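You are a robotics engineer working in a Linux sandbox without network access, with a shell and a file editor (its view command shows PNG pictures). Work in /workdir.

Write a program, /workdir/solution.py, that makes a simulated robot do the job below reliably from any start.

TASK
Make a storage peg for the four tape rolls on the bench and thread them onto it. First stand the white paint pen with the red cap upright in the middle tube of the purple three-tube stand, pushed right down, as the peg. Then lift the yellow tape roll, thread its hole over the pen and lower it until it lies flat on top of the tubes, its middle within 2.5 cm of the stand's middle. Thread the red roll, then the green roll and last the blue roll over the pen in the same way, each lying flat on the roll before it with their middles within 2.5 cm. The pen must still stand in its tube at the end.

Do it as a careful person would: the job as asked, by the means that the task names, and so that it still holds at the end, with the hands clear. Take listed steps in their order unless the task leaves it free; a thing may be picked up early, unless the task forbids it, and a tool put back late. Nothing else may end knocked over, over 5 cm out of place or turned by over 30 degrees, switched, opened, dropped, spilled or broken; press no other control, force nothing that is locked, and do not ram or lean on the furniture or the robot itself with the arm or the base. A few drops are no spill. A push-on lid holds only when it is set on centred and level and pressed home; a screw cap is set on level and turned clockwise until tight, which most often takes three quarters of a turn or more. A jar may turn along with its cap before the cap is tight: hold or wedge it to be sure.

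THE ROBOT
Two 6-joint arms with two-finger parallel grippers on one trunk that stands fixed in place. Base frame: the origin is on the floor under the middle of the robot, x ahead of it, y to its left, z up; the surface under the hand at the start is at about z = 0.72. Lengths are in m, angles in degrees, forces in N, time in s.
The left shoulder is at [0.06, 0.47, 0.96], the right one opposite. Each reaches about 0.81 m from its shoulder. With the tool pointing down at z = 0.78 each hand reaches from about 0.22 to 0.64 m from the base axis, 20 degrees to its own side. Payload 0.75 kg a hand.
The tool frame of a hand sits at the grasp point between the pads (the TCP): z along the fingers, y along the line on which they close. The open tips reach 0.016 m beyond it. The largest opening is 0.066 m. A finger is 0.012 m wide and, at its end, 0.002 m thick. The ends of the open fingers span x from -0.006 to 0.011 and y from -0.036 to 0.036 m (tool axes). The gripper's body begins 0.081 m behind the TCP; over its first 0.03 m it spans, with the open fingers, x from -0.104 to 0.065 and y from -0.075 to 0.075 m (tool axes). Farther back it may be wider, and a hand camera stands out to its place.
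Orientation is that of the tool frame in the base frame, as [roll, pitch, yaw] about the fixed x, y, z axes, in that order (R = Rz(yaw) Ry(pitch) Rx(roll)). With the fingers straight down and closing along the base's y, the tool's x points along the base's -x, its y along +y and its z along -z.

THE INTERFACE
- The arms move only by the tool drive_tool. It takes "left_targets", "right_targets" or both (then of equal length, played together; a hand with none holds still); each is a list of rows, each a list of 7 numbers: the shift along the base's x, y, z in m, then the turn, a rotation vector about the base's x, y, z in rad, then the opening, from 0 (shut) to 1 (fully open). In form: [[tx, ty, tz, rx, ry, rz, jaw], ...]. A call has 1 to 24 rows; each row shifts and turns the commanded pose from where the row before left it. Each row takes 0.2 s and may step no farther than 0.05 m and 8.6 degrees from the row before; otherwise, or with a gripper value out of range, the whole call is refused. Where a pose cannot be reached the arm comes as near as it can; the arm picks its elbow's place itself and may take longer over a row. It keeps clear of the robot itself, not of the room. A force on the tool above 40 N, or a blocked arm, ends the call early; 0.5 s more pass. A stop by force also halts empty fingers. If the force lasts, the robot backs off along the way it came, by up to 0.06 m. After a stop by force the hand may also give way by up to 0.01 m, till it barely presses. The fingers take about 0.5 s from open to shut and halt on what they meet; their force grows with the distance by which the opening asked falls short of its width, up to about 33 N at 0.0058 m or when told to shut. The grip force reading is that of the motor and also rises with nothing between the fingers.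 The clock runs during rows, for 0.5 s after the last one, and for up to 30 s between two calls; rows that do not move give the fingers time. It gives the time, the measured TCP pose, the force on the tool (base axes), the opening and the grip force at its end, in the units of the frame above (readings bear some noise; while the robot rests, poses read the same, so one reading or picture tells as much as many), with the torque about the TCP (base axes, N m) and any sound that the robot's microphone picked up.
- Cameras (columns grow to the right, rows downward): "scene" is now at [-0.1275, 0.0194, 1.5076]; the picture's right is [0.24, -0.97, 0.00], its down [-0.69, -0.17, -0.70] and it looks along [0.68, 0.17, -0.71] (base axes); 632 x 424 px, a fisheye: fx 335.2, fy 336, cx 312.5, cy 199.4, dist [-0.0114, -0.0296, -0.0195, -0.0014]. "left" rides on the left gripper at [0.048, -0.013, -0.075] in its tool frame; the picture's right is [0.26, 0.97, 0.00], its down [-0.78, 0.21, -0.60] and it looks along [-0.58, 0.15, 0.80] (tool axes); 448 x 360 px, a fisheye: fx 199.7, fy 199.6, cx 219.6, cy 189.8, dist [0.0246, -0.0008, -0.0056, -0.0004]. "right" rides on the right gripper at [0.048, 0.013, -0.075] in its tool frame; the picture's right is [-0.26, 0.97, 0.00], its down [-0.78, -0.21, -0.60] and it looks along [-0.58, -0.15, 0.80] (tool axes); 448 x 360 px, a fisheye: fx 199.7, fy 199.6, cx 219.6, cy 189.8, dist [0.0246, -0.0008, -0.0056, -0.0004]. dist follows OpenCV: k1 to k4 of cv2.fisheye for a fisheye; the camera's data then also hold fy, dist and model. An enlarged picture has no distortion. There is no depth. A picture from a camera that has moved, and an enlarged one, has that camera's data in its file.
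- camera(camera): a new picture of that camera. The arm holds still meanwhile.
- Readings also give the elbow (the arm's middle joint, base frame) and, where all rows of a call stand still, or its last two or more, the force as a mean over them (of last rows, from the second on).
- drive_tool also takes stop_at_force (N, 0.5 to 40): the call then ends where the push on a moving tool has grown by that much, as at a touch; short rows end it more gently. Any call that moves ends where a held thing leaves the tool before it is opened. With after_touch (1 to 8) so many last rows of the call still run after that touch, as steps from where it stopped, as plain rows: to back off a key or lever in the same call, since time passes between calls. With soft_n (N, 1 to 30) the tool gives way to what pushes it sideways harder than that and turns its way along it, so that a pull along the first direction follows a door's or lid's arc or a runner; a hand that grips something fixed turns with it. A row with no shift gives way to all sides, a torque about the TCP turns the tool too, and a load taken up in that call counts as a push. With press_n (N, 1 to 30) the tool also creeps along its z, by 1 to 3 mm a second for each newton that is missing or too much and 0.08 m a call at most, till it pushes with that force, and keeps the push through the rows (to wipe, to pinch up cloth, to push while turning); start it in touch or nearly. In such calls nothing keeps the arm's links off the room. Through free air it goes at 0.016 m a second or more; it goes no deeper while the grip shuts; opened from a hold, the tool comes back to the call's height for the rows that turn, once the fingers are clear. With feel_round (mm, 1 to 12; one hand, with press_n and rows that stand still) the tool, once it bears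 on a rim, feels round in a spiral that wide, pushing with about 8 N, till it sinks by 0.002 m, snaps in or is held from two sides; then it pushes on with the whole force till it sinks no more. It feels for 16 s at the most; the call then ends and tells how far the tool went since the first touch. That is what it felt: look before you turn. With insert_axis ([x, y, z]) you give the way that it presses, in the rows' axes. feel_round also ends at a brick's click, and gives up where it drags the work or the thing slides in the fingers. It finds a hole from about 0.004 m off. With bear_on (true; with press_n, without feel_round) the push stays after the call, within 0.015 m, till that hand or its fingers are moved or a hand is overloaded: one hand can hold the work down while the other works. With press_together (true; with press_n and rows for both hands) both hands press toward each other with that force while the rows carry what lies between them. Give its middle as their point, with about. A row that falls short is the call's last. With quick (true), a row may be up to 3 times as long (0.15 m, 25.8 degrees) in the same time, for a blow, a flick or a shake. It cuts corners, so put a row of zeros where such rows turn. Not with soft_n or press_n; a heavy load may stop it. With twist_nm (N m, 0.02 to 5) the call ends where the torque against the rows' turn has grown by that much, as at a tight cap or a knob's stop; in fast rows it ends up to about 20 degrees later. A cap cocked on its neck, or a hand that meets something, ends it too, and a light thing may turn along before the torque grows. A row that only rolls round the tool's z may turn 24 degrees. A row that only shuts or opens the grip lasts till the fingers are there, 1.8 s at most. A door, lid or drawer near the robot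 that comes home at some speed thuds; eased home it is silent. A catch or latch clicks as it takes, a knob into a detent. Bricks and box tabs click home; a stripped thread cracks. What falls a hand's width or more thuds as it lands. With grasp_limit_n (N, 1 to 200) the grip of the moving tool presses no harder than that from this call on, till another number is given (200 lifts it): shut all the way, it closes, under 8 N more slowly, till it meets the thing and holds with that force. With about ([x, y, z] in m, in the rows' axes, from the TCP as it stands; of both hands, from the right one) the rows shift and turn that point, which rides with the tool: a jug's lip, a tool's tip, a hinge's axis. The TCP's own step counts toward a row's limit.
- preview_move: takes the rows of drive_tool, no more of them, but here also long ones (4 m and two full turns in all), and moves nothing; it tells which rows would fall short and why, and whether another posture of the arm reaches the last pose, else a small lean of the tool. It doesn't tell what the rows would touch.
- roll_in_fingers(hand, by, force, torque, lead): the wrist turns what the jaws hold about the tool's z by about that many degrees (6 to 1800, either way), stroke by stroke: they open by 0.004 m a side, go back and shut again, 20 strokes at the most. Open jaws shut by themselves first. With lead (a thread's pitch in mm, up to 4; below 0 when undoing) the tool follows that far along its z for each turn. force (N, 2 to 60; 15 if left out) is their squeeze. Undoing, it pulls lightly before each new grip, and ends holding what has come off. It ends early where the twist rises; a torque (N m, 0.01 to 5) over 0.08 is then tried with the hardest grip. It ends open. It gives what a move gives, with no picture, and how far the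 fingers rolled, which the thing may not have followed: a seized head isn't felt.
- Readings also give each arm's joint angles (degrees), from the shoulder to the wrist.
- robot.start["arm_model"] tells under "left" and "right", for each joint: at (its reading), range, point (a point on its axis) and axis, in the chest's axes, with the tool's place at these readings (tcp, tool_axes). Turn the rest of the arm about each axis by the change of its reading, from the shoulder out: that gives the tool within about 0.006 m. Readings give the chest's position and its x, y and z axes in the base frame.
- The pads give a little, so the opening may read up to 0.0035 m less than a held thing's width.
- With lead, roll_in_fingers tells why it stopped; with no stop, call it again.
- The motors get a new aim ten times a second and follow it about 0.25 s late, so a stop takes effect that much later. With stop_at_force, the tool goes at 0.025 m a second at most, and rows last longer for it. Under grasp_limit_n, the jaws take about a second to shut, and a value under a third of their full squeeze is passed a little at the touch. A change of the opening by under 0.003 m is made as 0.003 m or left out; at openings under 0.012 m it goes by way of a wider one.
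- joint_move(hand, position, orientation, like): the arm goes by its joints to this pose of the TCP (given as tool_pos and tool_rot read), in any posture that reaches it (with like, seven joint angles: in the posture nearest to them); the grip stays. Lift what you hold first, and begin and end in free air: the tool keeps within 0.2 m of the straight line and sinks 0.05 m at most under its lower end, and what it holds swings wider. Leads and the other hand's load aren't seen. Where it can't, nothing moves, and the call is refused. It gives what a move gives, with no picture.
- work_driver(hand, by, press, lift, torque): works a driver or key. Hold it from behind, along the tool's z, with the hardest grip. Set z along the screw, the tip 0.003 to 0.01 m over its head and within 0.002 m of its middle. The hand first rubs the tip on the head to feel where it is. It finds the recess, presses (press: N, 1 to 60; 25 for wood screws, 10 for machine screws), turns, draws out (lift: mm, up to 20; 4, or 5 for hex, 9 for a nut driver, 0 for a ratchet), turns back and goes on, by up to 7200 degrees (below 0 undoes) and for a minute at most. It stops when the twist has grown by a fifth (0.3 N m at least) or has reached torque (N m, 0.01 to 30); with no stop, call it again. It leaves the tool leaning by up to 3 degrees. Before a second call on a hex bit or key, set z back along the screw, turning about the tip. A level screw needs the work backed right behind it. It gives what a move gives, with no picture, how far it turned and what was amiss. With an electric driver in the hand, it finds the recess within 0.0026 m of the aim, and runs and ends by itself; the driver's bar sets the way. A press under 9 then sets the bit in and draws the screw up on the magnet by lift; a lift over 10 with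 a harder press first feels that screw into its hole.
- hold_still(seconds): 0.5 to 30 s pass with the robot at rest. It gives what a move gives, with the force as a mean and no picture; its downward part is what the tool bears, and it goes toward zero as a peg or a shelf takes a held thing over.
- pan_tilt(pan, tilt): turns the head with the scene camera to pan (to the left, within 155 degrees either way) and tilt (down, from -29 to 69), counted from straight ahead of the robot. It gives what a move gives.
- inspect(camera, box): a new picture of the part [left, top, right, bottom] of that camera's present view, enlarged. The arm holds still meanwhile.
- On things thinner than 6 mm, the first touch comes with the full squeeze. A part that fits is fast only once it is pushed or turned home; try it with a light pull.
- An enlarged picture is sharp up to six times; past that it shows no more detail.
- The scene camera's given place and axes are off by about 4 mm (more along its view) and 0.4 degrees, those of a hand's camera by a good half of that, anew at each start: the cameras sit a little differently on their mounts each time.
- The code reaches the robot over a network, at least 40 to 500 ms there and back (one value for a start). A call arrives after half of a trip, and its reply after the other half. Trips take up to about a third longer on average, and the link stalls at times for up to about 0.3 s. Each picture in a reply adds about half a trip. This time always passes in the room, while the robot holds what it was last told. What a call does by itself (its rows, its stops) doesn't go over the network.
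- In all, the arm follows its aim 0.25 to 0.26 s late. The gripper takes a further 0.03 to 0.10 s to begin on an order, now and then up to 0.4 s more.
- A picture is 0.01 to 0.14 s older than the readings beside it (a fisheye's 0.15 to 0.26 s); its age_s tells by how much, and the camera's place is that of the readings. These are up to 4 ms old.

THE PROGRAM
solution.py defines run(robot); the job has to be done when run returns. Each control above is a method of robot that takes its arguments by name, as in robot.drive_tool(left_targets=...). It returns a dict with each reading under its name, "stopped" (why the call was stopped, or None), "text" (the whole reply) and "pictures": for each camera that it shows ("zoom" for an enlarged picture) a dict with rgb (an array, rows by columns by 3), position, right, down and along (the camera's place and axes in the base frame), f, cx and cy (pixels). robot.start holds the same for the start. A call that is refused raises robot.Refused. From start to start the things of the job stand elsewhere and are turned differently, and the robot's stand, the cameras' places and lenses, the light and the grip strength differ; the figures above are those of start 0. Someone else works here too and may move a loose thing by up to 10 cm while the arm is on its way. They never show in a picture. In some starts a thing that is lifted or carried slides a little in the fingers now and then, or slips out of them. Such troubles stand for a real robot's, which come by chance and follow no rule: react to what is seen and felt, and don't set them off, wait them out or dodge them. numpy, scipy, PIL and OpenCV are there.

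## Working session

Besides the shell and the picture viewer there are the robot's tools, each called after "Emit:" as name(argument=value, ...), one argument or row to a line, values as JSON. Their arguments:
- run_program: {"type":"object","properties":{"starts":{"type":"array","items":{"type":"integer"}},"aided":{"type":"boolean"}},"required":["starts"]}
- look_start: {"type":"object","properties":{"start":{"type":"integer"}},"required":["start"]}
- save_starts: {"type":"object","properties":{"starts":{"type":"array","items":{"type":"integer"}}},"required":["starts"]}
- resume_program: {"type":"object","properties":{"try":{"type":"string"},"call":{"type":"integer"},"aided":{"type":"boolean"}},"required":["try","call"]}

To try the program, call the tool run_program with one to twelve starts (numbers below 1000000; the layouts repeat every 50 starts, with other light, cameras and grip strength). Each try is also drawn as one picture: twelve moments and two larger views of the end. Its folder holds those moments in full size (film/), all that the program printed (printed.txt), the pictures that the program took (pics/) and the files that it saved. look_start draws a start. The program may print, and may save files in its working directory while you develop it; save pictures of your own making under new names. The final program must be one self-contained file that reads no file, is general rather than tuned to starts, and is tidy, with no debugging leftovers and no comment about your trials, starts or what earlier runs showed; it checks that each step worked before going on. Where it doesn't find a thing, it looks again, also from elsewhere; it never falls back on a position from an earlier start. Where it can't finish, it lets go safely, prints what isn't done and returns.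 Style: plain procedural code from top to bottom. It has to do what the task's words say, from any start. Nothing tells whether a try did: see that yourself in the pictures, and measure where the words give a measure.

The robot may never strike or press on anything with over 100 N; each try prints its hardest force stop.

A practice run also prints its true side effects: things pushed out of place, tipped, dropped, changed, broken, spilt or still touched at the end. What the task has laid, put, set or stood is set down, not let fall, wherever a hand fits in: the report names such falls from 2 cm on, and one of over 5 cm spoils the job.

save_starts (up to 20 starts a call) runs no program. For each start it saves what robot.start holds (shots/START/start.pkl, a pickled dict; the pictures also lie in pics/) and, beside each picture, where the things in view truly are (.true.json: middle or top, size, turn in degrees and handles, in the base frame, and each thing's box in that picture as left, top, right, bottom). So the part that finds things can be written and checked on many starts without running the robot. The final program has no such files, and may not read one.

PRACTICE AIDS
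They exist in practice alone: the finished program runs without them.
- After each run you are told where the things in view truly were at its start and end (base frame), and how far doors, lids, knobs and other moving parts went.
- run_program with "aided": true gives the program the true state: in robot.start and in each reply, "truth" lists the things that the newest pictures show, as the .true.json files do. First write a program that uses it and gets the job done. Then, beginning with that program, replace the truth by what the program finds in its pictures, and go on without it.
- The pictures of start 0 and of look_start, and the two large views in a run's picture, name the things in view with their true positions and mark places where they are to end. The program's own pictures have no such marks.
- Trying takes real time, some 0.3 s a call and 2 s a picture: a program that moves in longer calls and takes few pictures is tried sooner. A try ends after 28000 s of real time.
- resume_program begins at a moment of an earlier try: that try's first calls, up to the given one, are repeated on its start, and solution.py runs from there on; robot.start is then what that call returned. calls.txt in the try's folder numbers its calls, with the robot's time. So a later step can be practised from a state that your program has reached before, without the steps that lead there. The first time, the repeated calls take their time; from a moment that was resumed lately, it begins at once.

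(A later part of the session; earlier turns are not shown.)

```bash
cd /workdir && cat core.py | sed -n 700,1030p; cat dbg.py
```

```text
        grasp = lie_of(name, pose, heading) @ grip
        repeats = sum(norm(old[:3] - grasp[:3]) < 0.5 and norm(old[:, 3] - grasp[:, 3]) < 0.03
                      for old in tried)
        options.append((trouble(hand, grasp, others)
                        + trouble(hand, hover(grasp, 0.03, 0.04), others)
                        + strain(hand, at_height(grasp, CARRY_HEIGHT)) + 3 * repeats
                        + abs(heading - 50 * SIDE[hand]) / 100, heading))
    return min(options)


def best_put(name, hand, grip):
    """The trouble of bringing a held thing to its seat, and its axes with which it is least."""
    others = set(known) - {name, "stand"}
    facing = np.degrees(np.arctan2(grip[1, 2], grip[0, 2]))
    options = []
    for heading in np.arange(20, 111, 5):
        axes = yawed(SIDE[hand] * heading - facing)
        options.append((trouble(hand, frame(seat(name), axes) @ grip, others)
                        + strain(hand, frame(over_stand(name), axes) @ grip)
                        + ((heading - 65) / 50) ** 2, axes))
    return min(options, key=lambda option: option[0])


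def ways_to_seat(name):
    """Each way to bring a held thing to its seat: trouble, hand, grip, the thing's axes there."""
    ways = []
    for hand in SIDE:
        for lean, cost in LEANS[name]:
            for side in (1, -1) if name == "pen" else (-SIDE[hand],):
                grip = grip_on(name, lean, side)
                more, axes = best_put(name, hand, grip)
                if more < 100:
                    ways.append((cost + more, hand, grip, axes))
    return ways


def plan(name, pose, ways):
    """The best way to take a thing from a pose to its seat: trouble, hand, grip, heading, axes."""
    options = [(np.inf, None, None, None, None)]
    for cost, hand, grip, axes in ways:
        more, heading = best_pick(name, pose, hand, grip)
        options.append((cost + more, hand, grip, heading, axes))
    return min(options, key=lambda option: option[0])


def plan_shift(name, ways, front, limit):
    """A way to lay a thing where it can be taken well: hand, grip, heading and its new pose.

    None if all the ways are more trouble than the limit.
    """
    others = set(known) - {name}
    spots = [lying(name, heading, x, y)
             for x in np.arange(front + 0.06, known["stand"][0, 3], 0.025)
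             for y in np.arange(-0.3, 0.31, 0.03)
             for heading in (range(-90, 91, 30) if name == "pen" else [0])]
    start = posts(name, known[name])[0].mean(0)
    options = []
    for spot in spots:
        points, radii = posts(name, spot)
        gap = gap_to(points * [1, 1, 0], others) - radii[0]
        if gap > 0.012 and points[:, 0].max() < known["stand"][0, 3] + 0.02:
            crowding = (max(0.04 - gap, 0) / 0.015) ** 2
            options.append((10 * norm(points.mean(0) - start) + crowding, spot))
    picks = [(*best_pick(name, known[name], hand, grip), hand, grip) for hand in SIDE
             for grip in (grip_on(name, lean, side) for lean in (-15, 20) for side in (1, -1))]
    best = (limit, None)
    for cost, spot in sorted(options, key=lambda option: option[0]):
        if cost > best[0]:
            break
        cost += plan(name, spot, ways)[0]
        for more, heading, hand, grip in picks:
            if cost + more < best[0]:
                put, turned = best_pick(name, spot, hand, grip)
                if cost + more + put < best[0]:
                    best = (cost + more + put, (hand, grip, heading, lie_of(name, spot, turned)))
    return best[1]


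def watch(robot, hand):
    """Bring a hand's camera to where it sees the stand past its open fingers."""
    target = carry(known["stand"], 0.075 * UP)
    options = []
    for heading in SIDE[hand] * np.arange(50, 111, 10):
        axes = pointing(heading, 45)
        eye = target - 0.27 * axes @ unit(np.array([-0.06, -0.02 * SIDE[hand], 1]))
        goal = frame(eye - axes @ views[hand]["pose"][:3, 3], axes)
        options.append((strain(hand, goal) + ((abs(heading) - 70) / 50) ** 2, goal))
    goal = min(options, key=lambda option: option[0])[1]
    jaw[hand] = 1.0
    if norm(between(tool_pose(hand), goal)[:3]) > 0.03:
        travel(robot, hand, goal)


# ---------------------------------------------------------------- the steps

def let_go(robot, hand, opening):
    """Open the fingers and draw them up and out."""
    set_opening(robot, hand, opening)
    move(robot, hand, hover(tool_pose(hand), 0.015, 0.045), 0.008)


def pick_up(robot, name, hand, grip, heading):
    """Close in on a lying thing by the hand's own camera until two looks agree, and grip it.

    A thing that shows far from where it was has been moved, and needs a new plan. The fingertips
    feel for the bench; on the stand they stop short of the roll underneath.
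    """
    pose = lie_of(name, known.pop(name), heading)
    planned, stacked = pose @ grip, on_stand(name, pose)
    leeway = 0.04 + 0.012 * len(tried)
    tried.append(planned)
    cramped = stacked or gap_to(carry(planned, GRIPPER), known) < 0.004
    opening = TIGHT_OPENING if cramped else NARROW_OPENING
    jaw[hand] = TIGHT_OPENING / FULL_OPENING if stacked else 1.0
    if not travel(robot, hand, hover(planned, 0.04, 0)):
        return False
    for look in range(4):
        back, height, margin = (0.015, 0.025, 18) if look else (0.04, 0.05, 45)
        if not settle(robot, hand, hover(pose @ grip, back, height), 0.02, 0.005, 0.006):
            return False
        seen = locate(name, pose, [close_view(robot, hand, {name: pose}, margin)], 0.45)
        if seen is None:
            return False
        change, pose = norm(between(pose, seen)[:2]), lie_of(name, seen, heading)
        if norm(between(planned, pose @ grip)[:2]) > leeway:
            return False
        if trouble(hand, pose @ grip, ()) >= 100:
            known[name] = pose
            return False
        if look and change < 0.008:
            break
    else:
        return False
    set_opening(robot, hand, opening)
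    grasp = pose @ grip
    there = settle(robot, hand, raised(grasp, 0.012), 0.008, opening / 11, 0.004)
    if there and stacked:
        there = settle(robot, hand, raised(grasp, 0.003), 0.004, 0.003, 0.0015)
    elif there:
        there = touch_down(robot, hand, grasp[2, 3] - 0.006, 4)
    if there:
        set_opening(robot, hand, 0)
    if not holding(hand):
        let_go(robot, hand, opening)
    return holding(hand)


def lay_down(robot, hand, goal, height):
    """Carry a held thing at a height to a tool pose at which it rests on the bench, and let go."""
    if (travel(robot, hand, goal, 0.025, height)
            and settle(robot, hand, raised(goal, 0.018), 0.015, 0.004, 0.004)):
        touch_down(robot, hand, goal[2, 3] - 0.02, 4)
    let_go(robot, hand, NARROW_OPENING)


def shift_over(robot, name, hand, grip, heading, spot):
    """Lay a thing at another spot on the bench."""
    if pick_up(robot, name, hand, grip, heading):
        goal = spot @ grip
        lay_down(robot, hand, raised(goal, min(tool_pose(hand)[2, 3] - goal[2, 3], 0.012)),
                 CARRY_HEIGHT if placed else BENCH + 0.1)


def next_for_pen(place):
    """Where the held pen's foot may go next on its way down; None once it is in the tube.

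    It nears the mouth only from above, since joints that turn back lead the tool astray.
    """
    mouth = carry(known["stand"], TUBE_TOP * UP)
    height, miss = place[2] - mouth[2], norm((place - mouth)[:2])
    if height < -0.004 and miss < 0.008:
        return None
    if height < 0.008 and miss < 0.0017:
        return mouth - 0.012 * UP
    if height < 0.0045 or miss > 0.006:
        return mouth + 0.022 * UP
    return mouth + np.clip(height - 0.007, 0.003, 0.012) * UP


def next_for_roll(name, place, tool):
    """Where a held roll's middle may go next on its way down; None once it may be let go.

    The lower rolls are led a little toward the hand, which leaves its inner finger room beside
    the pen; the first hardly along the tubes, since it only just spans the outer two. A roll
    stops a hair short of its seat, since fingertips that bear on the stack would tip it.
    """
    axes, pen = known["stand"][:3, :3], known["stand"] @ placed["pen"]
    top = carry(pen, PEN_LENGTH * UP)
    toward_hand = unit((carry(tool, -0.03 * UP) - place) * [1, 1, 0])
    lead = 0.15 * max(top[2] - seat(name)[2] - 0.03, 0)
    wish = (carry(pen, 0.08 * UP) + lead * toward_hand - seat(name)) @ axes
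    play = np.array([0.005, 0.002 if name == "yellow" else 0.005, 0])
    goal = seat(name) + axes @ np.clip(wish, -play, play) + 0.0035 * UP
    height, miss = place[2] - goal[2], norm((place - goal)[:2])
    if place[2] > top[2] and norm((place - top)[:2]) > 0.008:
        return top + 0.035 * UP
    if miss < 0.0045 and abs(height) < 0.002:
        return None
    return goal + (0 if miss < 0.004 and height < 0.015 else 0.007) * UP


def lower(robot, name, hand, grip):
    """Steer a held thing down onto its seat, measuring it before each move; push the pen home."""
    pushed = False
    for _ in range(20):
        watch(robot, OTHER[hand])
        tool = tool_pose(hand)
        guess = tool @ inv(grip)
        pose = locate(name, guess, stand_views(robot, OTHER[hand], {name: guess}), 0.3, tilt=0.2)
        if pose is None or not holding(hand):
            return False
        grip, origin, height = inv(pose) @ tool, pose[:3, 3], pose[2, 3] - seat(name)[2]
        place = next_for_pen(origin) if name == "pen" else next_for_roll(name, origin, tool)
        if place is None and (name != "pen" or pushed and height < 0.005):
            return True
        pushed = place is None
        if pushed:
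            went = touch_down(robot, hand, tool[2, 3] - height - 0.004, 5)
        else:
            goals = {yaw: frame(place, yawed(yaw) @ upright(pose)) @ grip
                     for yaw in range(-40, 41, 10)}
            goal = goals[min(goals, key=lambda yaw: trouble(hand, goals[yaw], ()) + abs(yaw) / 4)]
            if trouble(hand, goal, ()) >= 100:
                return False
            if name == "pen" and place[2] < seat(name)[2] + TUBE_TOP + 0.01:
                went = move(robot, hand, goal, 0.004)
            else:
                last = place[2] < seat(name)[2] + 0.005
                went = settle(robot, hand, goal, 0.007, 0.004 if last else 0.0015, 0.0017)
        if not went:
            return False
    return False


def bring(robot, name, hand, grip, axes):
    """Carry a held thing to its seat and let go of it there; failing that, put it back."""
    source, goal = tool_pose(hand), frame(over_stand(name), axes) @ grip
    if travel(robot, hand, goal, 0.025, goal[2, 3]) and lower(robot, name, hand, grip):
        width = reading[hand + "_gripper_width"]
        opening = NARROW_OPENING if name == "pen" else max(width, 0.01) + 0.007
        # Fingers that spring open at once would knock the pen aslant.
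        for step in np.arange(width + 0.0035, opening - 0.003, 0.0035)[:2]:
            set_opening(robot, hand, step)
        let_go(robot, hand, opening)
        return True
    if holding(hand):
        lay_down(robot, hand, source, CARRY_HEIGHT)
    return False


def check(robot, name, hand):
    """Look with a hand's camera and the scene camera: does a thing sit well, does the pen stand?"""
    watch(robot, hand)
    pics = stand_views(robot, hand, {name: frame(seat(name)), "cap": frame(seat("pen"))})
    park(robot, hand)
    pose = locate(name, frame(seat(name)), pics, 0.45, tilt=0.2)
    if pose is None or not on_stand(name, pose):
        return False, False
    known[name] = pose
    sits = (pose[2, 3] < seat(name)[2] + 0.007 and off_seat(name, pose) < 0.021
            and tilt_of(pose) < (12 if name == "pen" else 4))
    if name == "pen":
        return sits, sits
    cap = locate("cap", known["stand"] @ placed["pen"], pics, 0.2)
    if cap is None or not on_stand("pen", cap):
        return sits, False
    placed["pen"] = inv(known["stand"]) @ cap
    return sits, True


def put_in_place(robot, name):
    """Take a thing to its seat until it is seen to sit well; gives what is amiss, if anything."""
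    known.pop(name, None)
    tried.clear()
    for _ in range(10):
        for hand in SIDE:
            park(robot, hand)
        if not find(robot, "stand"):
            return "the stand was not found"
        if name not in known and not find(robot, name):
            return "it was not found"
        front = survey(name)
        ways = ways_to_seat(name)
        cost, hand, grip, heading, axes = plan(name, known[name], ways)
        shift = plan_shift(name, ways, front, min(cost, 100)) if cost > 15 else None
        if shift is not None:
            shift_over(robot, name, *shift)
        elif cost >= 100:
            del known[name]
        elif pick_up(robot, name, hand, grip, heading):
            set_down = bring(robot, name, hand, grip, axes)
            park(robot, hand)
            sits, pen_stands = check(robot, name, OTHER[hand])
            if set_down and not (sits and pen_stands):
                sits, pen_stands = check(robot, name, hand)
            if sits and (set_down or name == "pen"):
                placed[name] = inv(known["stand"]) @ known.pop(name)
                return None if pen_stands else "the pen is no longer seen to stand in its tube"
    return "it could not be brought to its place"


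def take_stock(robot):
    """Strike from the placed things, from the last one back, those that no longer sit well."""
    for hand in SIDE:
        park(robot, hand)
    while placed:
        name, pose = placed.popitem()
        if any(all(check(robot, name, hand)) for hand in SIDE):
            placed[name] = pose
            return


def run(robot):
    reading.update(robot.start)
    for hand in SIDE:
        way[hand], jaw[hand], skew[hand] = np.zeros(6), 1.0, frame()
        whole_view(robot, hand)
    reading.update(robot.pan_tilt(pan=3, tilt=54))
    titles = {"pen": "the pen", **{roll: f"the {roll} roll" for roll in ROLLS}}
    for name, title in titles.items():
        amiss = put_in_place(robot, name)
        if amiss:
            take_stock(robot)
            print(f"Stopped at {title}: {amiss}.")
            print("Not done:", ", ".join(titles[step] for step in titles if step not in placed))
            return
    print("The pen stands in the middle tube with the four rolls round it.")


# ======== practice-only logging ========
import pickle as _pk, time as _time
np.set_printoptions(precision=1, suppress=True, linewidth=200)
_LOG=[]; _T={'truth':None,'n':0,'fits':[],'ev':[]}
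def _truth(name):
    T=_T['truth'] or []
    if name in('pen','cap'):
        c=[t for t in T if t['name']=='paint pen cap' and abs(t['centre'][1])<0.5]; b=[t for t in T if t['name']=='paint pen' and abs(t['centre'][1])<0.5]
        return [(t['centre'],t['tilt']) for t in b+c]
    if name=='stand': return [t['top'] for t in T if 'well' in t['name']]
    return [(t['centre'],t['tilt']) for t in T if t['name']==('masking tape' if name=='blue' else 'tape roll')]
class _R:
    def __init__(s,r): s._r=r; s.start=r.start; s.Refused=r.Refused
    def __getattr__(s,k):
        f=getattr(s._r,k)
        def g(**kw):
            _T['n']+=1
            try: r=f(**kw)
            except s.Refused as e:
                print('REFUSED',k,e); _T['ev'].append(f'REFUSED#{_T["n"]}'); raise
            if r.get('truth'): _T['truth']=r['truth']
            if k=='drive_tool':
                h='left' if 'left_targets' in kw else 'right'
                print(f"   #{_T['n']} t{r['time_s']} {h[0]} n{len(kw[h+'_targets'])} p{r[h+'_tool_pos']} q{[round(x) for x in r[h+'_joint angles']]} F{r[h+'_contact_force']} w{r[h+'_gripper_width']}"+(' press' if 'press_n' in kw else '')+(f" STOP {r['stopped']}" if r['stopped'] else ''))
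                extra=[l for l in r['text'].split('\n') if not l.startswith(('left_','right_','time_s','chest','head')) and 'joints allow' not in l and 'stops so far' not in l]
                if extra: print('   TEXT',extra); _T['ev'].append(f'TEXT#{_T["n"]}')
                if r['stopped']: _T['ev'].append(f'STOP#{_T["n"]}')
            return r
        return g
_picture=picture
def picture(data):
    p=_picture(data); p['id']=_T['n']; return p
_SL={}
def _slim(p):
    if p['id'] not in _SL: _SL[p['id']]=cv2.imencode('.png',np.uint8(p['rgb']))[1]
    return {k:(_SL[p['id']] if k=='rgb' else np.copy(v) if k=='pose' else v) for k,v in p.items() if k not in COLOURS}
def _ps(T): return f"{np.round(T[:3,3]*1000,1)} ax{np.round(T[:3,2]*57.3,1)}"
_fit=fit
def fit(name,guess,pics,**kw):
    r=_fit(name,guess,pics,**kw); _T['fits'].append(r); return r
_locate=locate
def locate(name,guess,pics,least,**kw):
    _T['fits']=[]
    r=_locate(name,guess,pics,least,**kw)
    pics=[p for p in pics if p is not None]
    if not _T['fits']:
        print(' locate',name,'no pictures'); return r
    pose,sup=max(_T['fits'],key=lambda f:f[1])
    _LOG.append(dict(name=name,guess=guess,pose=pose,sup=sup,least=least,pics=[_slim(p) for p in pics],kw=kw,truth=_T['truth'],stand=known.get('stand'),placed=dict(placed)))
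    ids=[p['id'] for p in pics]; bad='' if r is not None else ' REJECTED'
    if r is None: _T['ev'].append(f'rej-{name}#{ids[0]}')
    if name!='stand' and (kw.get('tilt')==0.2 or name=='cap'):
        st=_truth('stand'); tr=_truth(name); n='pen' if name=='cap' else name
        s=f"MEASURE {ids} {name} sup {sup:.2f}{bad} off {(pose[:3,3]-seat(n))*1000} ax {pose[:2,2]*57.3} dguess {(pose[:3,3]-guess[:3,3])*1000}"
        if st and tr:
            base=np.array(st[0])+[0,0,seat(n)[2]-seat('pen')[2]]
            if n=='pen':
                z=0.0615 if name=='pen' else 0.115; t=tr[0 if name=='pen' else -1]
                s+=f" TRUE {(np.array(t[0])-base)*1000} tilt {t[1]} ERR {(carry(pose,[0,0,z])-seat(n)-np.array(t[0])+base)*1000}"
            else:
                t=min(tr,key=lambda t:norm(np.array(t[0])-base-(pose[:3,3]-seat(name)))); s+=f" tilt {t[1]} ERR {(pose[:3,3]-seat(n)-np.array(t[0])+base)*1000}"
        print(s)
    else: print(f" {ids} locate {name} sup {sup:.2f}{bad} {_ps(pose)} d{between(guess,pose)*[1000,1000,1000,57.3,57.3,57.3]}")
    return r
def _wrap(n):
    f=globals()[n]
    def g(*a,**k):
        args=[x for x in a if isinstance(x,(str,int,float,np.integer))]
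        print(f">{n} {args} call {_T['n']}")
        r=f(*a,**k)
        print(f"<{n} {r if not isinstance(r,(tuple,np.ndarray)) else [x if np.ndim(x)==0 else _ps(x) for x in r]}")
        if r is False or (n=='check' and not all(r)) or n in('shift_over','lay_down'): _T['ev'].append(f"{n}({args[0] if args else ''})#{_T['n']}")
        return r
    globals()[n]=g
for _n in ('pick_up','lower','put_in_place','find','lay_down','shift_over','plan_shift','check','bring'):
    if _n in globals(): _wrap(_n)
_pick_up=pick_up
def pick_up(robot,name,hand,grip,heading):
    print('GRIP',name,hand,'z',grip[:3,2].round(2).tolist(),'x',grip[:3,0].round(2).tolist(),'heading',heading,'cost',round(best_pick(name,known[name],hand,grip)[0],1))
    return _pick_up(robot,name,hand,grip,heading)
_run=run
def run(robot):
    t0=_time.time()
    try: _run(_R(robot))
    finally:
        _pk.dump(_LOG,open('log.pkl','wb'))
        print('\n'.join(['.'*300]*5))
        print('EVENTS',list(placed),_T['ev'],'real',round(_time.time()-t0),'cpu',round(_time.process_time()))
```

```bash
cd /workdir && cat core.py dbg.py > solution.py && python -c "import ast;ast.parse(open('solution.py').read())" && cp core.py core_v9.py
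```

```text
(no output)
```

Emit:
run_program(
  starts=[64,55,57,58,62,65,67,68,69,74],
  aided=true,
)

```text
start 64: the program ran to its end; ended at 421 s after 329 calls; force stops 1, the hardest at 40 N; side effects: none; picture: runs/038_start64/film.png
truly, at the start (base frame, m): paint pen middle [0.309, 0.03, 0.728], turned -90.0 degrees; paint pen stand middle well top [0.452, 0.049, 0.728], turned 90.0 degrees; tape roll middle [0.33, 0.227, 0.73], turned 11.0 degrees; assembly bench top [0.66, 0.0, 0.72], turned 0.0 degrees; tape roll middle [0.33, -0.124, 0.73], turned 5.0 degrees; tape roll middle [0.478, 0.39, 0.73], turned 143.0 degrees; masking tape middle [0.47, -0.219, 0.726], turned 93.0 degrees; ball bearing middle [0.555, -0.135, 0.723], turned -92.0 degrees; idler wheel middle [0.562, -0.05, 0.729], turned -88.0 degrees; paint pen stand middle [0.452, 0.049, 0.744], turned 90.0 degrees; ball bearing middle [0.595, -0.15, 0.723], turned -88.0 degrees; badge back middle [0.562, -0.25, 0.723], turned -88.0 degrees; paint pen cap middle [0.255, 0.03, 0.728], turned -90.0 degrees; ball bearing middle [0.63, -0.13, 0.723], turned -95.0 degrees; idler wheel middle [0.63, -0.03, 0.729], turned -95.0 degrees; badge back middle [0.63, -0.24, 0.723], turned -95.0 degrees
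truly, at the end (base frame, m): paint pen middle [0.456, 0.048, 0.789], turned 11.0 degrees; paint pen stand middle well top [0.454, 0.047, 0.728], turned 90.0 degrees; tape roll middle [0.458, 0.048, 0.778], turned -22.0 degrees; assembly bench top [0.66, 0.0, 0.72], turned 0.0 degrees; tape roll middle [0.459, 0.044, 0.798], turned -52.0 degrees; tape roll middle [0.458, 0.051, 0.818], turned 116.0 degrees; masking tape middle [0.454, 0.049, 0.834], turned -177.0 degrees; game turret middle [0.49, 0.65, 0.748], turned -95.0 degrees; game turret middle [0.43, 0.71, 0.748], turned -88.0 degrees; brass eyelet middle [0.55, -0.515, 0.722], turned -88.0 degrees; printed vase middle [0.601, 0.421, 0.765], turned 20.0 degrees; printed vase middle [0.602, 0.53, 0.765], turned 0.0 degrees; sponge middle [0.39, -0.73, 0.736]; brass eyelet middle [0.575, -0.495, 0.722], turned -95.0 degrees; leather key tag middle [0.58, -0.43, 0.722], turned -88.0 degrees; brass eyelet middle [0.58, -0.535, 0.722], turned -92.0 degrees
truly, parts that move: insert press power switch turns from 0 (shut) to 24 (open) degrees: -0 at the start, -0 to -0 on the way, -0 at the end; insert press ram slides from 0 (shut) to 58 (open) mm: -0 at the start, -0 to -0 on the way, -0 at the end
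ate stand sup 0.97 [440.6  66.5 698. ] ax[-3.2 -5.7 56.9] d[-0.1  0.   0.1  0.  -0.  -0. ]
   #329 t421.3 l n12 p[0.3268, 0.4799, 0.9823] q[-5, -21, 0, 127, 4, 66, -22] F[12.1, 0.4, -1.0] w0.0659
MEASURE [327, 328] blue sup 0.95 off [-0.2  2.6  0.1] ax [ 0.5 -0.1] dguess [-0.2  2.6  0.1] tilt 0 ERR [-0.2  0.6  0.1]
MEASURE [327, 328] cap sup 0.98 off [ 1.9  2.  -0.5] ax [-0.6 -0.6] dguess [0.5 0.4 0. ] TRUE [ 2.  1. 61.] tilt 0 ERR [-1.3 -0.3 53.5]
<check [np.True_, True]
<put_in_place None
The pen stands in the middle tube with the four rolls round it.
............................................................................................................................................................................................................................................................................................................
............................................................................................................................................................................................................................................................................................................
............................................................................................................................................................................................................................................................................................................
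............................................................................................................................................................................................................................................................................................................
............................................................................................................................................................................................................................................................................................................
EVENTS ['pen', 'yellow', 'red', 'green', 'blue'] ['pick_up(pen)#14', 'lay_down(left)#37', 'shift_over(pen)#37', 'pick_up(yellow)#96', 'TEXT#116', 'STOP#116', 'bring(yellow)#116', 'rej-yellow#119', 'check(yellow)#121', 'TEXT#141', 'STOP#141', 'bring(yellow)#141', 'rej-yellow#144', 'check(yellow)#146', 'pick_up(yellow)#153', 'TEXT#168', 'STOP#168', 'rej-red#204', 'pick_up(red)#204', 'rej-red#215', 'pick_up(red)#215'] real 766 cpu 23

start 55: the program ran to its end; ended at 334 s after 206 calls; force stops 0; side effects: none; picture: runs/038_start55/film.png
truly, at the start (base frame, m): paint pen middle [0.309, -0.02, 0.728], turned -90.0 degrees; paint pen stand middle well top [0.448, 0.038, 0.728], turned 90.0 degrees; tape roll middle [0.318, 0.175, 0.73], turned 70.0 degrees; assembly bench top [0.66, -0.05, 0.72], turned 0.0 degrees; tape roll middle [0.368, -0.149, 0.73], turned -92.0 degrees; tape roll middle [0.517, 0.251, 0.73], turned 109.0 degrees; masking tape middle [0.466, -0.316, 0.726], turned 6.0 degrees; paint pen stand middle [0.448, 0.038, 0.744], turned 90.0 degrees; paint pen cap middle [0.255, -0.02, 0.728], turned -90.0 degrees; printed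 mount middle [0.56, 0.115, 0.729], turned -88.0 degrees; paint pot cap middle [0.625, 0.225, 0.772], turned -92.0 degrees; ball bearing middle [0.555, -0.185, 0.723], turned -92.0 degrees; idler wheel middle [0.562, -0.1, 0.729], turned -88.0 degrees; printed mount middle [0.62, 0.12, 0.729], turned -95.0 degrees; paint pot middle [0.625, 0.225, 0.747], turned -92.0 degrees; ball bearing middle [0.595, -0.2, 0.723], turned -88.0 degrees
truly, at the end (base frame, m): paint pen middle [0.448, 0.038, 0.789], turned 178.0 degrees; paint pen stand middle well top [0.448, 0.038, 0.728], turned 90.0 degrees; tape roll middle [0.45, 0.041, 0.778], turned 93.0 degrees; assembly bench top [0.66, -0.05, 0.72], turned 0.0 degrees; tape roll middle [0.453, 0.037, 0.798], turned 2.0 degrees; tape roll middle [0.45, 0.041, 0.818], turned 14.0 degrees; masking tape middle [0.448, 0.037, 0.834], turned 13.0 degrees; game turret middle [0.49, 0.6, 0.748], turned -95.0 degrees; game turret middle [0.43, 0.66, 0.748], turned -88.0 degrees; printed vase middle [0.602, 0.48, 0.765], turned 0.0 degrees; printed vase middle [0.601, 0.371, 0.765], turned 20.0 degrees; leather key tag middle [0.58, -0.48, 0.722], turned -88.0 degrees; badge front middle [0.562, -0.385, 0.723], turned -88.0 degrees; toy rocket middle [0.58, 0.62, 0.757], turned -95.0 degrees; brass eyelet middle [0.575, -0.545, 0.722], turned -95.0 degrees; badge back middle [0.562, -0.3, 0.723], turned -88.0 degrees
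truly, parts that move: insert press power switch turns from 0 (shut) to 24 (open) degrees: -0 at the start, -0 to -0 on the way, -0 at the end; bench scale tare button slides from 0 (shut) to 3 (open) mm: -0 at the start, -0 to -0 on the way, -0 at the end; arbor press ram slides from 0 (shut) to 50 (open) mm: -0 at the start, -0 to -0 on the way, -0 at the end
3
   #202 t325.7 r n8 p[0.4974, 0.0122, 0.9154] q[39, 43, 0, 63, 45, 45, -59] F[13.5, 10.7, -4.2] w0.0173
<bring True
   #203 t329.3 r n14 p[0.3313, -0.4758, 0.9952] q[-3, -22, 0, 125, 3, 66, -20] F[10.9, 1.0, 2.7] w0.0173
>check ['blue', 'left'] call 203
 [204] locate stand sup 0.98 [447.3  25.8 726.3] ax[-0.5  0.4 57.3] d[-0.  -0.   0.1 -0.  -0.  -0. ]
 [205] locate stand sup 0.89 [447.7  31.  724.7] ax[ 0.6  0.9 57.3] d[-0.1  0.   0.1  0.  -0.  -0. ]
   #206 t333.7 l n11 p[0.3319, 0.4764, 0.9819] q[-4, -20, 0, 126, 4, 65, -20] F[12.3, 0.6, 1.0] w0.0654
MEASURE [204, 205] blue sup 0.98 off [-0.  -0.7  0. ] ax [0.1 0.5] dguess [-0.  -0.7  0. ] tilt 0 ERR [-0.   0.3  0. ]
MEASURE [204, 205] cap sup 0.97 off [ 0.8  0.5 -0.5] ax [-1.1  0.3] dguess [ 0.  -0.4  0.2] TRUE [ 0.  0. 61.] tilt 0 ERR [-1.4  1.1 53.5]
<check [np.True_, True]
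<put_in_place None
The pen stands in the middle tube with the four rolls round it.
............................................................................................................................................................................................................................................................................................................
............................................................................................................................................................................................................................................................................................................
............................................................................................................................................................................................................................................................................................................
............................................................................................................................................................................................................................................................................................................
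............................................................................................................................................................................................................................................................................................................
EVENTS ['pen', 'yellow', 'red', 'green', 'blue'] [] real 633 cpu 14

start 57: the program ran to its end; ended at 267 s after 210 calls; force stops 0; side effects: none; picture: runs/038_start57/film.png
truly, at the start (base frame, m): paint pen middle [0.309, 0.03, 0.728], turned -90.0 degrees; paint pen stand middle well top [0.463, -0.049, 0.728], turned 90.0 degrees; tape roll middle [0.455, 0.114, 0.73], turned 5.0 degrees; assembly bench top [0.66, 0.0, 0.72], turned 0.0 degrees; tape roll middle [0.317, -0.055, 0.73], turned 89.0 degrees; tape roll middle [0.549, 0.317, 0.73], turned -177.0 degrees; masking tape middle [0.471, -0.336, 0.726], turned 90.0 degrees; printed mount middle [0.56, 0.165, 0.729], turned -88.0 degrees; brass insert middle [0.555, 0.095, 0.726], turned -92.0 degrees; paint pen cap middle [0.255, 0.03, 0.728], turned -90.0 degrees; paint pen stand middle [0.463, -0.049, 0.744], turned 90.0 degrees; brass insert middle [0.59, 0.075, 0.726], turned -88.0 degrees; paint pot cap middle [0.625, 0.275, 0.772], turned -92.0 degrees; printed mount middle [0.62, 0.17, 0.729], turned -95.0 degrees; brass insert middle [0.625, 0.09, 0.726], turned -95.0 degrees; paint pot middle [0.625, 0.275, 0.747], turned -92.0 degrees
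truly, at the end (base frame, m): paint pen middle [0.465, -0.051, 0.789], turned 10.0 degrees; paint pen stand middle well top [0.463, -0.05, 0.728], turned 90.0 degrees; tape roll middle [0.468, -0.046, 0.778], turned -85.0 degrees; assembly bench top [0.66, 0.0, 0.72], turned 0.0 degrees; tape roll middle [0.469, -0.053, 0.798], turned 79.0 degrees; tape roll middle [0.466, -0.05, 0.818], turned 76.0 degrees; masking tape middle [0.465, -0.049, 0.834], turned 103.0 degrees; game turret middle [0.49, 0.65, 0.748], turned -95.0 degrees; game turret middle [0.43, 0.71, 0.748], turned -88.0 degrees; brass eyelet middle [0.55, -0.515, 0.722], turned -88.0 degrees; printed vase middle [0.602, 0.53, 0.765], turned 0.0 degrees; printed vase middle [0.601, 0.421, 0.765], turned 20.0 degrees; sponge middle [0.39, -0.73, 0.736]; brass eyelet middle [0.575, -0.495, 0.722], turned -95.0 degrees; leather key tag middle [0.58, -0.43, 0.722], turned -88.0 degrees; paint pen middle [0.49, -0.711, 0.728], turned 0.0 degrees
truly, parts that move: insert press power switch turns from 0 (shut) to 24 (open) degrees: -0 at the start, -0 to -0 on the way, -0 at the end; bench scale tare button slides from 0 (shut) to 3 (open) mm: -0 at the start, -0 to -0 on the way, -0 at the end; badge press ram slides from 0 (shut) to 46 (open) mm: -0 at the start, -0 to -0 on the way, -0 at the end; arbor press ram slides from 0 (shut) to 50 (open) mm: -0 at the start, -0 to -0 on the way, -0 at the end
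0174
   #206 t260.4 r n8 p[0.5152, -0.077, 0.9079] q[30, 36, 0, 79, 54, 44, -77] F[-2.6, -0.1, -9.6] w0.0174
<bring True
   #207 t263.6 r n13 p[0.333, -0.4785, 0.9984] q[-4, -22, 0, 124, 3, 67, -21] F[12.9, -0.8, 3.1] w0.0174
>check ['blue', 'left'] call 207
 [208] locate stand sup 0.99 [462.7 -43.1 720. ] ax[-0.7 -0.1 57.3] d[-0.1 -0.1  0.1 -0.  -0.  -0. ]
 [209] locate stand sup 0.98 [472.5 -52.9 726.8] ax[-1.3  1.3 57.3] d[ 0.2 -0.1 -0.4  0.1  0.1  0. ]
   #210 t267.1 l n11 p[0.3328, 0.4791, 0.9879] q[-4, -20, 0, 125, 3, 66, -21] F[11.9, -0.1, 1.5] w0.0659
MEASURE [208, 209] blue sup 0.96 off [1.9 0.5 0. ] ax [ 0.1 -0.1] dguess [1.9 0.5 0. ] tilt 0 ERR [-0.1 -0.5  0. ]
MEASURE [208, 209] cap sup 1.00 off [ 2.  -1.3 -0.7] ax [-0.9 -0.1] dguess [ 1.3  0.2 -0.4] TRUE [ 2. -1. 61.] tilt 0 ERR [-1.8 -0.5 53.3]
<check [np.True_, True]
<put_in_place None
The pen stands in the middle tube with the four rolls round it.
............................................................................................................................................................................................................................................................................................................
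............................................................................................................................................................................................................................................................................................................
............................................................................................................................................................................................................................................................................................................
............................................................................................................................................................................................................................................................................................................
............................................................................................................................................................................................................................................................................................................
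EVENTS ['pen', 'yellow', 'red', 'green', 'blue'] [] real 517 cpu 14

start 58: the program ran to its end; ended at 256 s after 196 calls; force stops 0; side effects: none; picture: runs/038_start58/film.png
truly, at the start (base frame, m): paint pen middle [0.309, 0.03, 0.728], turned -90.0 degrees; paint pen stand middle well top [0.467, 0.029, 0.728], turned 90.0 degrees; tape roll middle [0.331, 0.24, 0.73], turned -173.0 degrees; assembly bench top [0.66, 0.0, 0.72], turned 0.0 degrees; tape roll middle [0.338, -0.095, 0.73], turned -1.0 degrees; tape roll middle [0.389, 0.363, 0.73], turned -83.0 degrees; masking tape middle [0.467, -0.185, 0.726], turned 96.0 degrees; paint pen cap middle [0.255, 0.03, 0.728], turned -90.0 degrees; paint pen stand middle [0.467, 0.029, 0.744], turned 90.0 degrees; paint pot cap middle [0.625, 0.275, 0.772], turned -92.0 degrees; printed mount middle [0.56, 0.165, 0.729], turned -88.0 degrees; paint pot middle [0.625, 0.275, 0.747], turned -92.0 degrees; paint pot cap middle [0.675, 0.245, 0.772], turned -88.0 degrees; idler wheel middle [0.562, -0.05, 0.729], turned -88.0 degrees; printed vase middle [0.601, 0.421, 0.765], turned 20.0 degrees; paint pot cap middle [0.68, 0.3, 0.772], turned -95.0 degrees
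truly, at the end (base frame, m): paint pen middle [0.466, 0.026, 0.789], turned 3.0 degrees; paint pen stand middle well top [0.467, 0.028, 0.728], turned 90.0 degrees; tape roll middle [0.472, 0.031, 0.778], turned -177.0 degrees; assembly bench top [0.66, 0.0, 0.72], turned 0.0 degrees; tape roll middle [0.47, 0.028, 0.798], turned -65.0 degrees; tape roll middle [0.466, 0.026, 0.818], turned -90.0 degrees; masking tape middle [0.465, 0.024, 0.834], turned -177.0 degrees; game turret middle [0.49, 0.65, 0.748], turned -95.0 degrees; game turret middle [0.43, 0.71, 0.748], turned -88.0 degrees; printed vase middle [0.602, 0.53, 0.765], turned 0.0 degrees; printed vase middle [0.601, 0.421, 0.765], turned 20.0 degrees; sponge middle [0.39, -0.73, 0.736]; leather key tag middle [0.58, -0.43, 0.722], turned -88.0 degrees; badge front middle [0.562, -0.335, 0.723], turned -88.0 degrees; paint pen middle [0.49, -0.711, 0.728], turned 0.0 degrees; test cube middle [0.58, -0.62, 0.73], turned -88.0 degrees
truly, parts that move: insert press power switch turns from 0 (shut) to 24 (open) degrees: -0 at the start, -0 to -0 on the way, -0 at the end; insert press ram slides from 0 (shut) to 58 (open) mm: -0 at the start, -0 to -0 on the way, -0 at the end; bench scale tare button slides from 0 (shut) to 3 (open) mm: -0 at the start, -0 to -0 on the way, -0 at the end
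0.0173
   #192 t248.9 r n8 p[0.4972, 0.0055, 0.8956] q[42, 42, 0, 65, 30, 40, -45] F[13.2, 12.6, -5.4] w0.0173
<bring True
   #193 t252.5 r n15 p[0.3359, -0.4756, 1.0021] q[-3, -22, 0, 124, 3, 67, -20] F[12.3, 0.0, 1.3] w0.0173
>check ['blue', 'left'] call 193
 [194] locate stand sup 1.00 [464.   28.6 722. ] ax[-0.5  0.3 57.3] d[-0.1 -0.   0.2 -0.  -0.   0.1]
 [195] locate stand sup 0.99 [466.9  30.  727.2] ax[ 1.7  2.2 57.2] d[ 0.1  0.2 -0.1 -0.   0.1 -0.1]
   #196 t256.0 l n11 p[0.3282, 0.4809, 0.9844] q[-4, -21, 0, 127, 3, 65, -21] F[13.3, -0.1, 0.9] w0.0655
MEASURE [194, 195] blue sup 0.96 off [-1.9 -3.8  0.2] ax [0.4 0.4] dguess [-1.9 -3.8  0.2] tilt 0 ERR [0.1 0.2 0.2]
MEASURE [194, 195] cap sup 0.99 off [-1.4 -2.7 -0.3] ax [-0.8  0.4] dguess [0.4 0.1 0.3] TRUE [-1. -2. 61.] tilt 0 ERR [-2.  -0.  53.6]
<check [np.True_, True]
<put_in_place None
The pen stands in the middle tube with the four rolls round it.
............................................................................................................................................................................................................................................................................................................
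............................................................................................................................................................................................................................................................................................................
............................................................................................................................................................................................................................................................................................................
............................................................................................................................................................................................................................................................................................................
............................................................................................................................................................................................................................................................................................................
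EVENTS ['pen', 'yellow', 'red', 'green', 'blue'] [] real 483 cpu 13

start 62: the program ran to its end; ended at 248 s after 199 calls; force stops 0; side effects: none; picture: runs/038_start62/film.png
truly, at the start (base frame, m): paint pen middle [0.359, 0.03, 0.728], turned -90.0 degrees; paint pen stand middle well top [0.515, 0.018, 0.728], turned 90.0 degrees; tape roll middle [0.359, 0.271, 0.73], turned 164.0 degrees; assembly bench top [0.71, 0.0, 0.72], turned 0.0 degrees; tape roll middle [0.384, -0.141, 0.73], turned -3.0 degrees; tape roll middle [0.483, 0.386, 0.73], turned -16.0 degrees; masking tape middle [0.498, -0.308, 0.726], turned 5.0 degrees; paint pen cap middle [0.305, 0.03, 0.728], turned -90.0 degrees; paint pen stand middle [0.515, 0.018, 0.744], turned 90.0 degrees; printed mount middle [0.61, 0.165, 0.729], turned -88.0 degrees; ball bearing middle [0.605, -0.135, 0.723], turned -92.0 degrees; idler wheel middle [0.612, -0.05, 0.729], turned -88.0 degrees; badge back middle [0.612, -0.25, 0.723], turned -88.0 degrees; ball bearing middle [0.645, -0.15, 0.723], turned -88.0 degrees
truly, at the end (base frame, m): paint pen middle [0.511, 0.013, 0.79], turned 17.0 degrees; paint pen stand middle well top [0.516, 0.017, 0.728], turned 90.0 degrees; tape roll middle [0.519, 0.019, 0.778], turned 176.0 degrees; assembly bench top [0.71, 0.0, 0.72], turned 0.0 degrees; tape roll middle [0.523, 0.013, 0.798], turned 75.0 degrees; tape roll middle [0.516, 0.019, 0.818], turned -14.0 degrees; masking tape middle [0.512, 0.011, 0.834], turned -10.0 degrees; game turret middle [0.54, 0.65, 0.748], turned -95.0 degrees; game turret middle [0.48, 0.71, 0.748], turned -88.0 degrees; sponge middle [0.44, -0.73, 0.736]; brass eyelet middle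 [0.6, -0.515, 0.722], turned -88.0 degrees; printed vase middle [0.652, 0.53, 0.765], turned 0.0 degrees; printed vase middle [0.651, 0.421, 0.765], turned 20.0 degrees; brass eyelet middle [0.625, -0.495, 0.722], turned -95.0 degrees; paint pen middle [0.54, -0.711, 0.728], turned 0.0 degrees; leather key tag middle [0.63, -0.43, 0.722], turned -88.0 degrees
truly, parts that move: insert press power switch turns from 0 (shut) to 24 (open) degrees: -0 at the start, -0 to -0 on the way, -0 at the end; badge press ram slides from 0 (shut) to 46 (open) mm: -0 at the start, -0 to -0 on the way, -0 at the end; arbor press ram slides from 0 (shut) to 50 (open) mm: -0 at the start, -0 to -0 on the way, -0 at the end
419, -0.017, 0.8455] q[40, 47, 0, 69, 26, 25, -41] F[-3.9, -2.1, 3.6] w0.0166
   #195 t241.0 r n8 p[0.5364, -0.0224, 0.897] q[40, 41, 0, 69, 22, 31, -37] F[15.6, 14.5, -5.3] w0.0166
<bring True
   #196 t244.6 r n15 p[0.3331, -0.4771, 0.9965] q[-4, -22, 0, 125, 4, 66, -20] F[12.0, -0.1, 1.5] w0.0166
>check ['blue', 'left'] call 196
 [197] locate stand sup 1.00 [515.2  16.5 715.6] ax[-0.4 -0.2 57.3] d[ 0.3  0.  -0.4  0.  -0.   0.1]
 [198] locate stand sup 0.93 [519.   13.  725.9] ax[ 1.9  2.4 57.2] d[-0.5  0.1  0.8 -0.   0.  -0.1]
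   #199 t247.5 l n10 p[0.3303, 0.4742, 0.9862] q[-3, -21, 0, 126, 3, 66, -20] F[12.0, 0.1, 1.8] w0.066
MEASURE [197, 198] blue sup 0.96 off [-4.2 -5.4  0.3] ax [ 0.4 -0.3] dguess [-4.2 -5.4  0.3]
MEASURE [197, 198] cap sup 0.99 off [3.4 1.2 0.7] ax [-8.3 -4.5] dguess [ 1.8  0.5 -0.1]
<check [np.True_, True]
<put_in_place None
The pen stands in the middle tube with the four rolls round it.
............................................................................................................................................................................................................................................................................................................
............................................................................................................................................................................................................................................................................................................
............................................................................................................................................................................................................................................................................................................
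............................................................................................................................................................................................................................................................................................................
............................................................................................................................................................................................................................................................................................................
EVENTS ['pen', 'yellow', 'red', 'green', 'blue'] [] real 487 cpu 13

start 65: the program ran to its end; ended at 274 s after 220 calls; force stops 0; side effects: none; picture: runs/038_start65/film.png
truly, at the start (base frame, m): paint pen middle [0.309, 0.08, 0.728], turned -90.0 degrees; paint pen stand middle well top [0.457, 0.082, 0.728], turned 90.0 degrees; tape roll middle [0.326, 0.257, 0.73], turned 11.0 degrees; assembly bench top [0.66, 0.05, 0.72], turned 0.0 degrees; tape roll middle [0.334, -0.023, 0.73], turned -5.0 degrees; tape roll middle [0.452, 0.335, 0.73], turned -119.0 degrees; masking tape middle [0.45, -0.15, 0.726], turned 0.0 degrees; paint pen cap middle [0.255, 0.08, 0.728], turned -90.0 degrees; paint pen stand middle [0.457, 0.082, 0.744], turned 90.0 degrees; printed mount middle [0.56, 0.215, 0.729], turned -88.0 degrees; paint pot cap middle [0.625, 0.325, 0.772], turned -92.0 degrees; paint pot middle [0.625, 0.325, 0.747], turned -92.0 degrees; printed mount middle [0.62, 0.22, 0.729], turned -95.0 degrees; brass insert middle [0.59, 0.125, 0.726], turned -88.0 degrees; paint pot cap middle [0.675, 0.295, 0.772], turned -88.0 degrees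; idler wheel middle [0.562, 0.0, 0.729], turned -88.0 degrees
truly, at the end (base frame, m): paint pen middle [0.453, 0.083, 0.789], turned -7.0 degrees; paint pen stand middle well top [0.455, 0.082, 0.728], turned 90.0 degrees; tape roll middle [0.457, 0.082, 0.778], turned 29.0 degrees; assembly bench top [0.66, 0.05, 0.72], turned 0.0 degrees; tape roll middle [0.455, 0.081, 0.798], turned 31.0 degrees; tape roll middle [0.454, 0.082, 0.818], turned -113.0 degrees; masking tape middle [0.451, 0.08, 0.834], turned 70.0 degrees; sponge middle [0.39, -0.68, 0.736]; printed vase middle [0.601, 0.471, 0.765], turned 20.0 degrees; game turret middle [0.49, 0.7, 0.748], turned -95.0 degrees; paint pen middle [0.49, -0.661, 0.728], turned 0.0 degrees; printed vase middle [0.602, 0.58, 0.765], turned 0.0 degrees; game turret middle [0.43, 0.76, 0.748], turned -88.0 degrees; test cube middle [0.58, -0.57, 0.73], turned -88.0 degrees; leather key tag middle [0.58, -0.38, 0.722], turned -88.0 degrees; paint pot cap middle [0.625, 0.325, 0.772], turned -92.0 degrees
truly, parts that move: insert press power switch turns from 0 (shut) to 24 (open) degrees: -0 at the start, -0 to -0 on the way, -0 at the end
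0.48, 0.0596, 0.899] q[48, 46, 0, 59, 20, 35, -29] F[14.9, 15.8, -4.9] w0.0168
<bring True
   #217 t270.7 r n17 p[0.336, -0.4774, 1.0016] q[-4, -22, 0, 124, 4, 67, -20] F[11.0, -0.4, 1.3] w0.0168
>check ['blue', 'left'] call 217
 [218] locate stand sup 0.98 [449.4  79.  726.9] ax[-0.5  0.  57.3] d[-0.2 -0.1  0.3 -0.  -0.   0. ]
 [219] locate stand sup 0.95 [454.5  68.5 727.2] ax[ 1.8  2.8 57.2] d[-0.1  0.3  0.  -0.1 -0.  -0. ]
   #220 t274.3 l n12 p[0.328, 0.4786, 0.9807] q[-4, -21, 0, 127, 4, 65, -21] F[12.2, -0.6, 1.8] w0.0657
MEASURE [218, 219] blue sup 0.95 off [-3.7 -1.4  0.1] ax [0.5 0. ] dguess [-3.7 -1.4  0.1] tilt 0 ERR [0.3 0.6 0.1]
MEASURE [218, 219] cap sup 0.98 off [-2.4  0.8 -0.2] ax [-0.7 -0.1] dguess [1.  0.1 0.3] TRUE [-2.  1. 61.] tilt 0 ERR [-1.9 -0.4 53.7]
<check [np.True_, True]
<put_in_place None
The pen stands in the middle tube with the four rolls round it.
............................................................................................................................................................................................................................................................................................................
............................................................................................................................................................................................................................................................................................................
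............................................................................................................................................................................................................................................................................................................
............................................................................................................................................................................................................................................................................................................
............................................................................................................................................................................................................................................................................................................
EVENTS ['pen', 'yellow', 'red', 'green', 'blue'] ['rej-red#104', 'pick_up(red)#104'] real 529 cpu 15

start 67: the program ran to its end; ended at 312 s after 228 calls; force stops 0; side effects: none; picture: runs/038_start67/film.png
truly, at the start (base frame, m): paint pen middle [0.359, -0.02, 0.728], turned -90.0 degrees; paint pen stand middle well top [0.488, -0.046, 0.728], turned 90.0 degrees; tape roll middle [0.476, 0.132, 0.73], turned 116.0 degrees; assembly bench top [0.71, -0.05, 0.72], turned 0.0 degrees; tape roll middle [0.399, -0.184, 0.73], turned -176.0 degrees; tape roll middle [0.524, 0.276, 0.73], turned 87.0 degrees; masking tape middle [0.493, -0.322, 0.726], turned 93.0 degrees; paint pen stand middle [0.488, -0.046, 0.744], turned 90.0 degrees; paint pen cap middle [0.305, -0.02, 0.728], turned -90.0 degrees; ball bearing middle [0.605, -0.185, 0.723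], turned -92.0 degrees; idler wheel middle [0.612, -0.1, 0.729], turned -88.0 degrees; printed mount middle [0.61, 0.115, 0.729], turned -88.0 degrees; brass insert middle [0.605, 0.045, 0.726], turned -92.0 degrees; badge back middle [0.612, -0.3, 0.723], turned -88.0 degrees; ball bearing middle [0.645, -0.2, 0.723], turned -88.0 degrees; paint pot cap middle [0.675, 0.225, 0.772], turned -92.0 degrees
truly, at the end (base frame, m): paint pen middle [0.49, -0.044, 0.789], turned -178.0 degrees; paint pen stand middle well top [0.489, -0.045, 0.728], turned 90.0 degrees; tape roll middle [0.494, -0.042, 0.778], turned 30.0 degrees; assembly bench top [0.71, -0.05, 0.72], turned 0.0 degrees; tape roll middle [0.498, -0.047, 0.798], turned -76.0 degrees; tape roll middle [0.49, -0.042, 0.818], turned 82.0 degrees; masking tape middle [0.49, -0.043, 0.834], turned 95.0 degrees; game turret middle [0.48, 0.66, 0.748], turned -88.0 degrees; game turret middle [0.54, 0.6, 0.748], turned -95.0 degrees; printed vase middle [0.652, 0.48, 0.765], turned 0.0 degrees; badge front middle [0.612, -0.385, 0.723], turned -88.0 degrees; leather key tag middle [0.63, -0.48, 0.722], turned -88.0 degrees; printed vase middle [0.651, 0.371, 0.765], turned 20.0 degrees; sponge middle [0.44, -0.78, 0.736]; toy rocket middle [0.63, 0.62, 0.757], turned -95.0 degrees; badge back middle [0.612, -0.3, 0.723], turned -88.0 degrees
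truly, parts that move: insert press power switch turns from 0 (shut) to 24 (open) degrees: -0 at the start, -0 to -0 on the way, -0 at the end; bench scale tare button slides from 0 (shut) to 3 (open) mm: -0 at the start, -0 to -0 on the way, -0 at the end
.0166
   #224 t304.9 r n8 p[0.5202, -0.0681, 0.901] q[33, 36, 0, 79, 43, 37, -65] F[1.2, 1.5, -8.2] w0.0166
<bring True
   #225 t308.2 r n13 p[0.3332, -0.4777, 0.9962] q[-4, -22, 0, 125, 3, 66, -21] F[12.2, -0.4, 2.2] w0.0166
>check ['blue', 'left'] call 225
 [226] locate stand sup 0.98 [494.4 -42.6 725.1] ax[-0.7  0.2 57.3] d[ 0.2 -0.  -0.1 -0.  -0.  -0. ]
 [227] locate stand sup 0.94 [481.4 -41.8 711.5] ax[ 0.6 -1.3 57.3] d[ 0.   0.1  0.3 -0.   0.   0.1]
   #228 t311.9 l n11 p[0.3293, 0.4802, 0.9885] q[-5, -21, 0, 126, 4, 66, -22] F[13.1, -0.3, 2.0] w0.0658
MEASURE [226, 227] blue sup 0.97 off [0.8 1.2 0.1] ax [-0.2  0.4] dguess [0.8 1.2 0.1] tilt 0 ERR [-0.2 -0.8  0.1]
MEASURE [226, 227] cap sup 0.98 off [ 2.2  0.5 -0.6] ax [-1.5  0.3] dguess [ 1.3 -0.9  0.5] TRUE [ 1.  1. 61.] tilt 0 ERR [-1.7 -0.  53.4]
<check [np.True_, True]
<put_in_place None
The pen stands in the middle tube with the four rolls round it.
............................................................................................................................................................................................................................................................................................................
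............................................................................................................................................................................................................................................................................................................
............................................................................................................................................................................................................................................................................................................
............................................................................................................................................................................................................................................................................................................
............................................................................................................................................................................................................................................................................................................
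EVENTS ['pen', 'yellow', 'red', 'green', 'blue'] [] real 687 cpu 15

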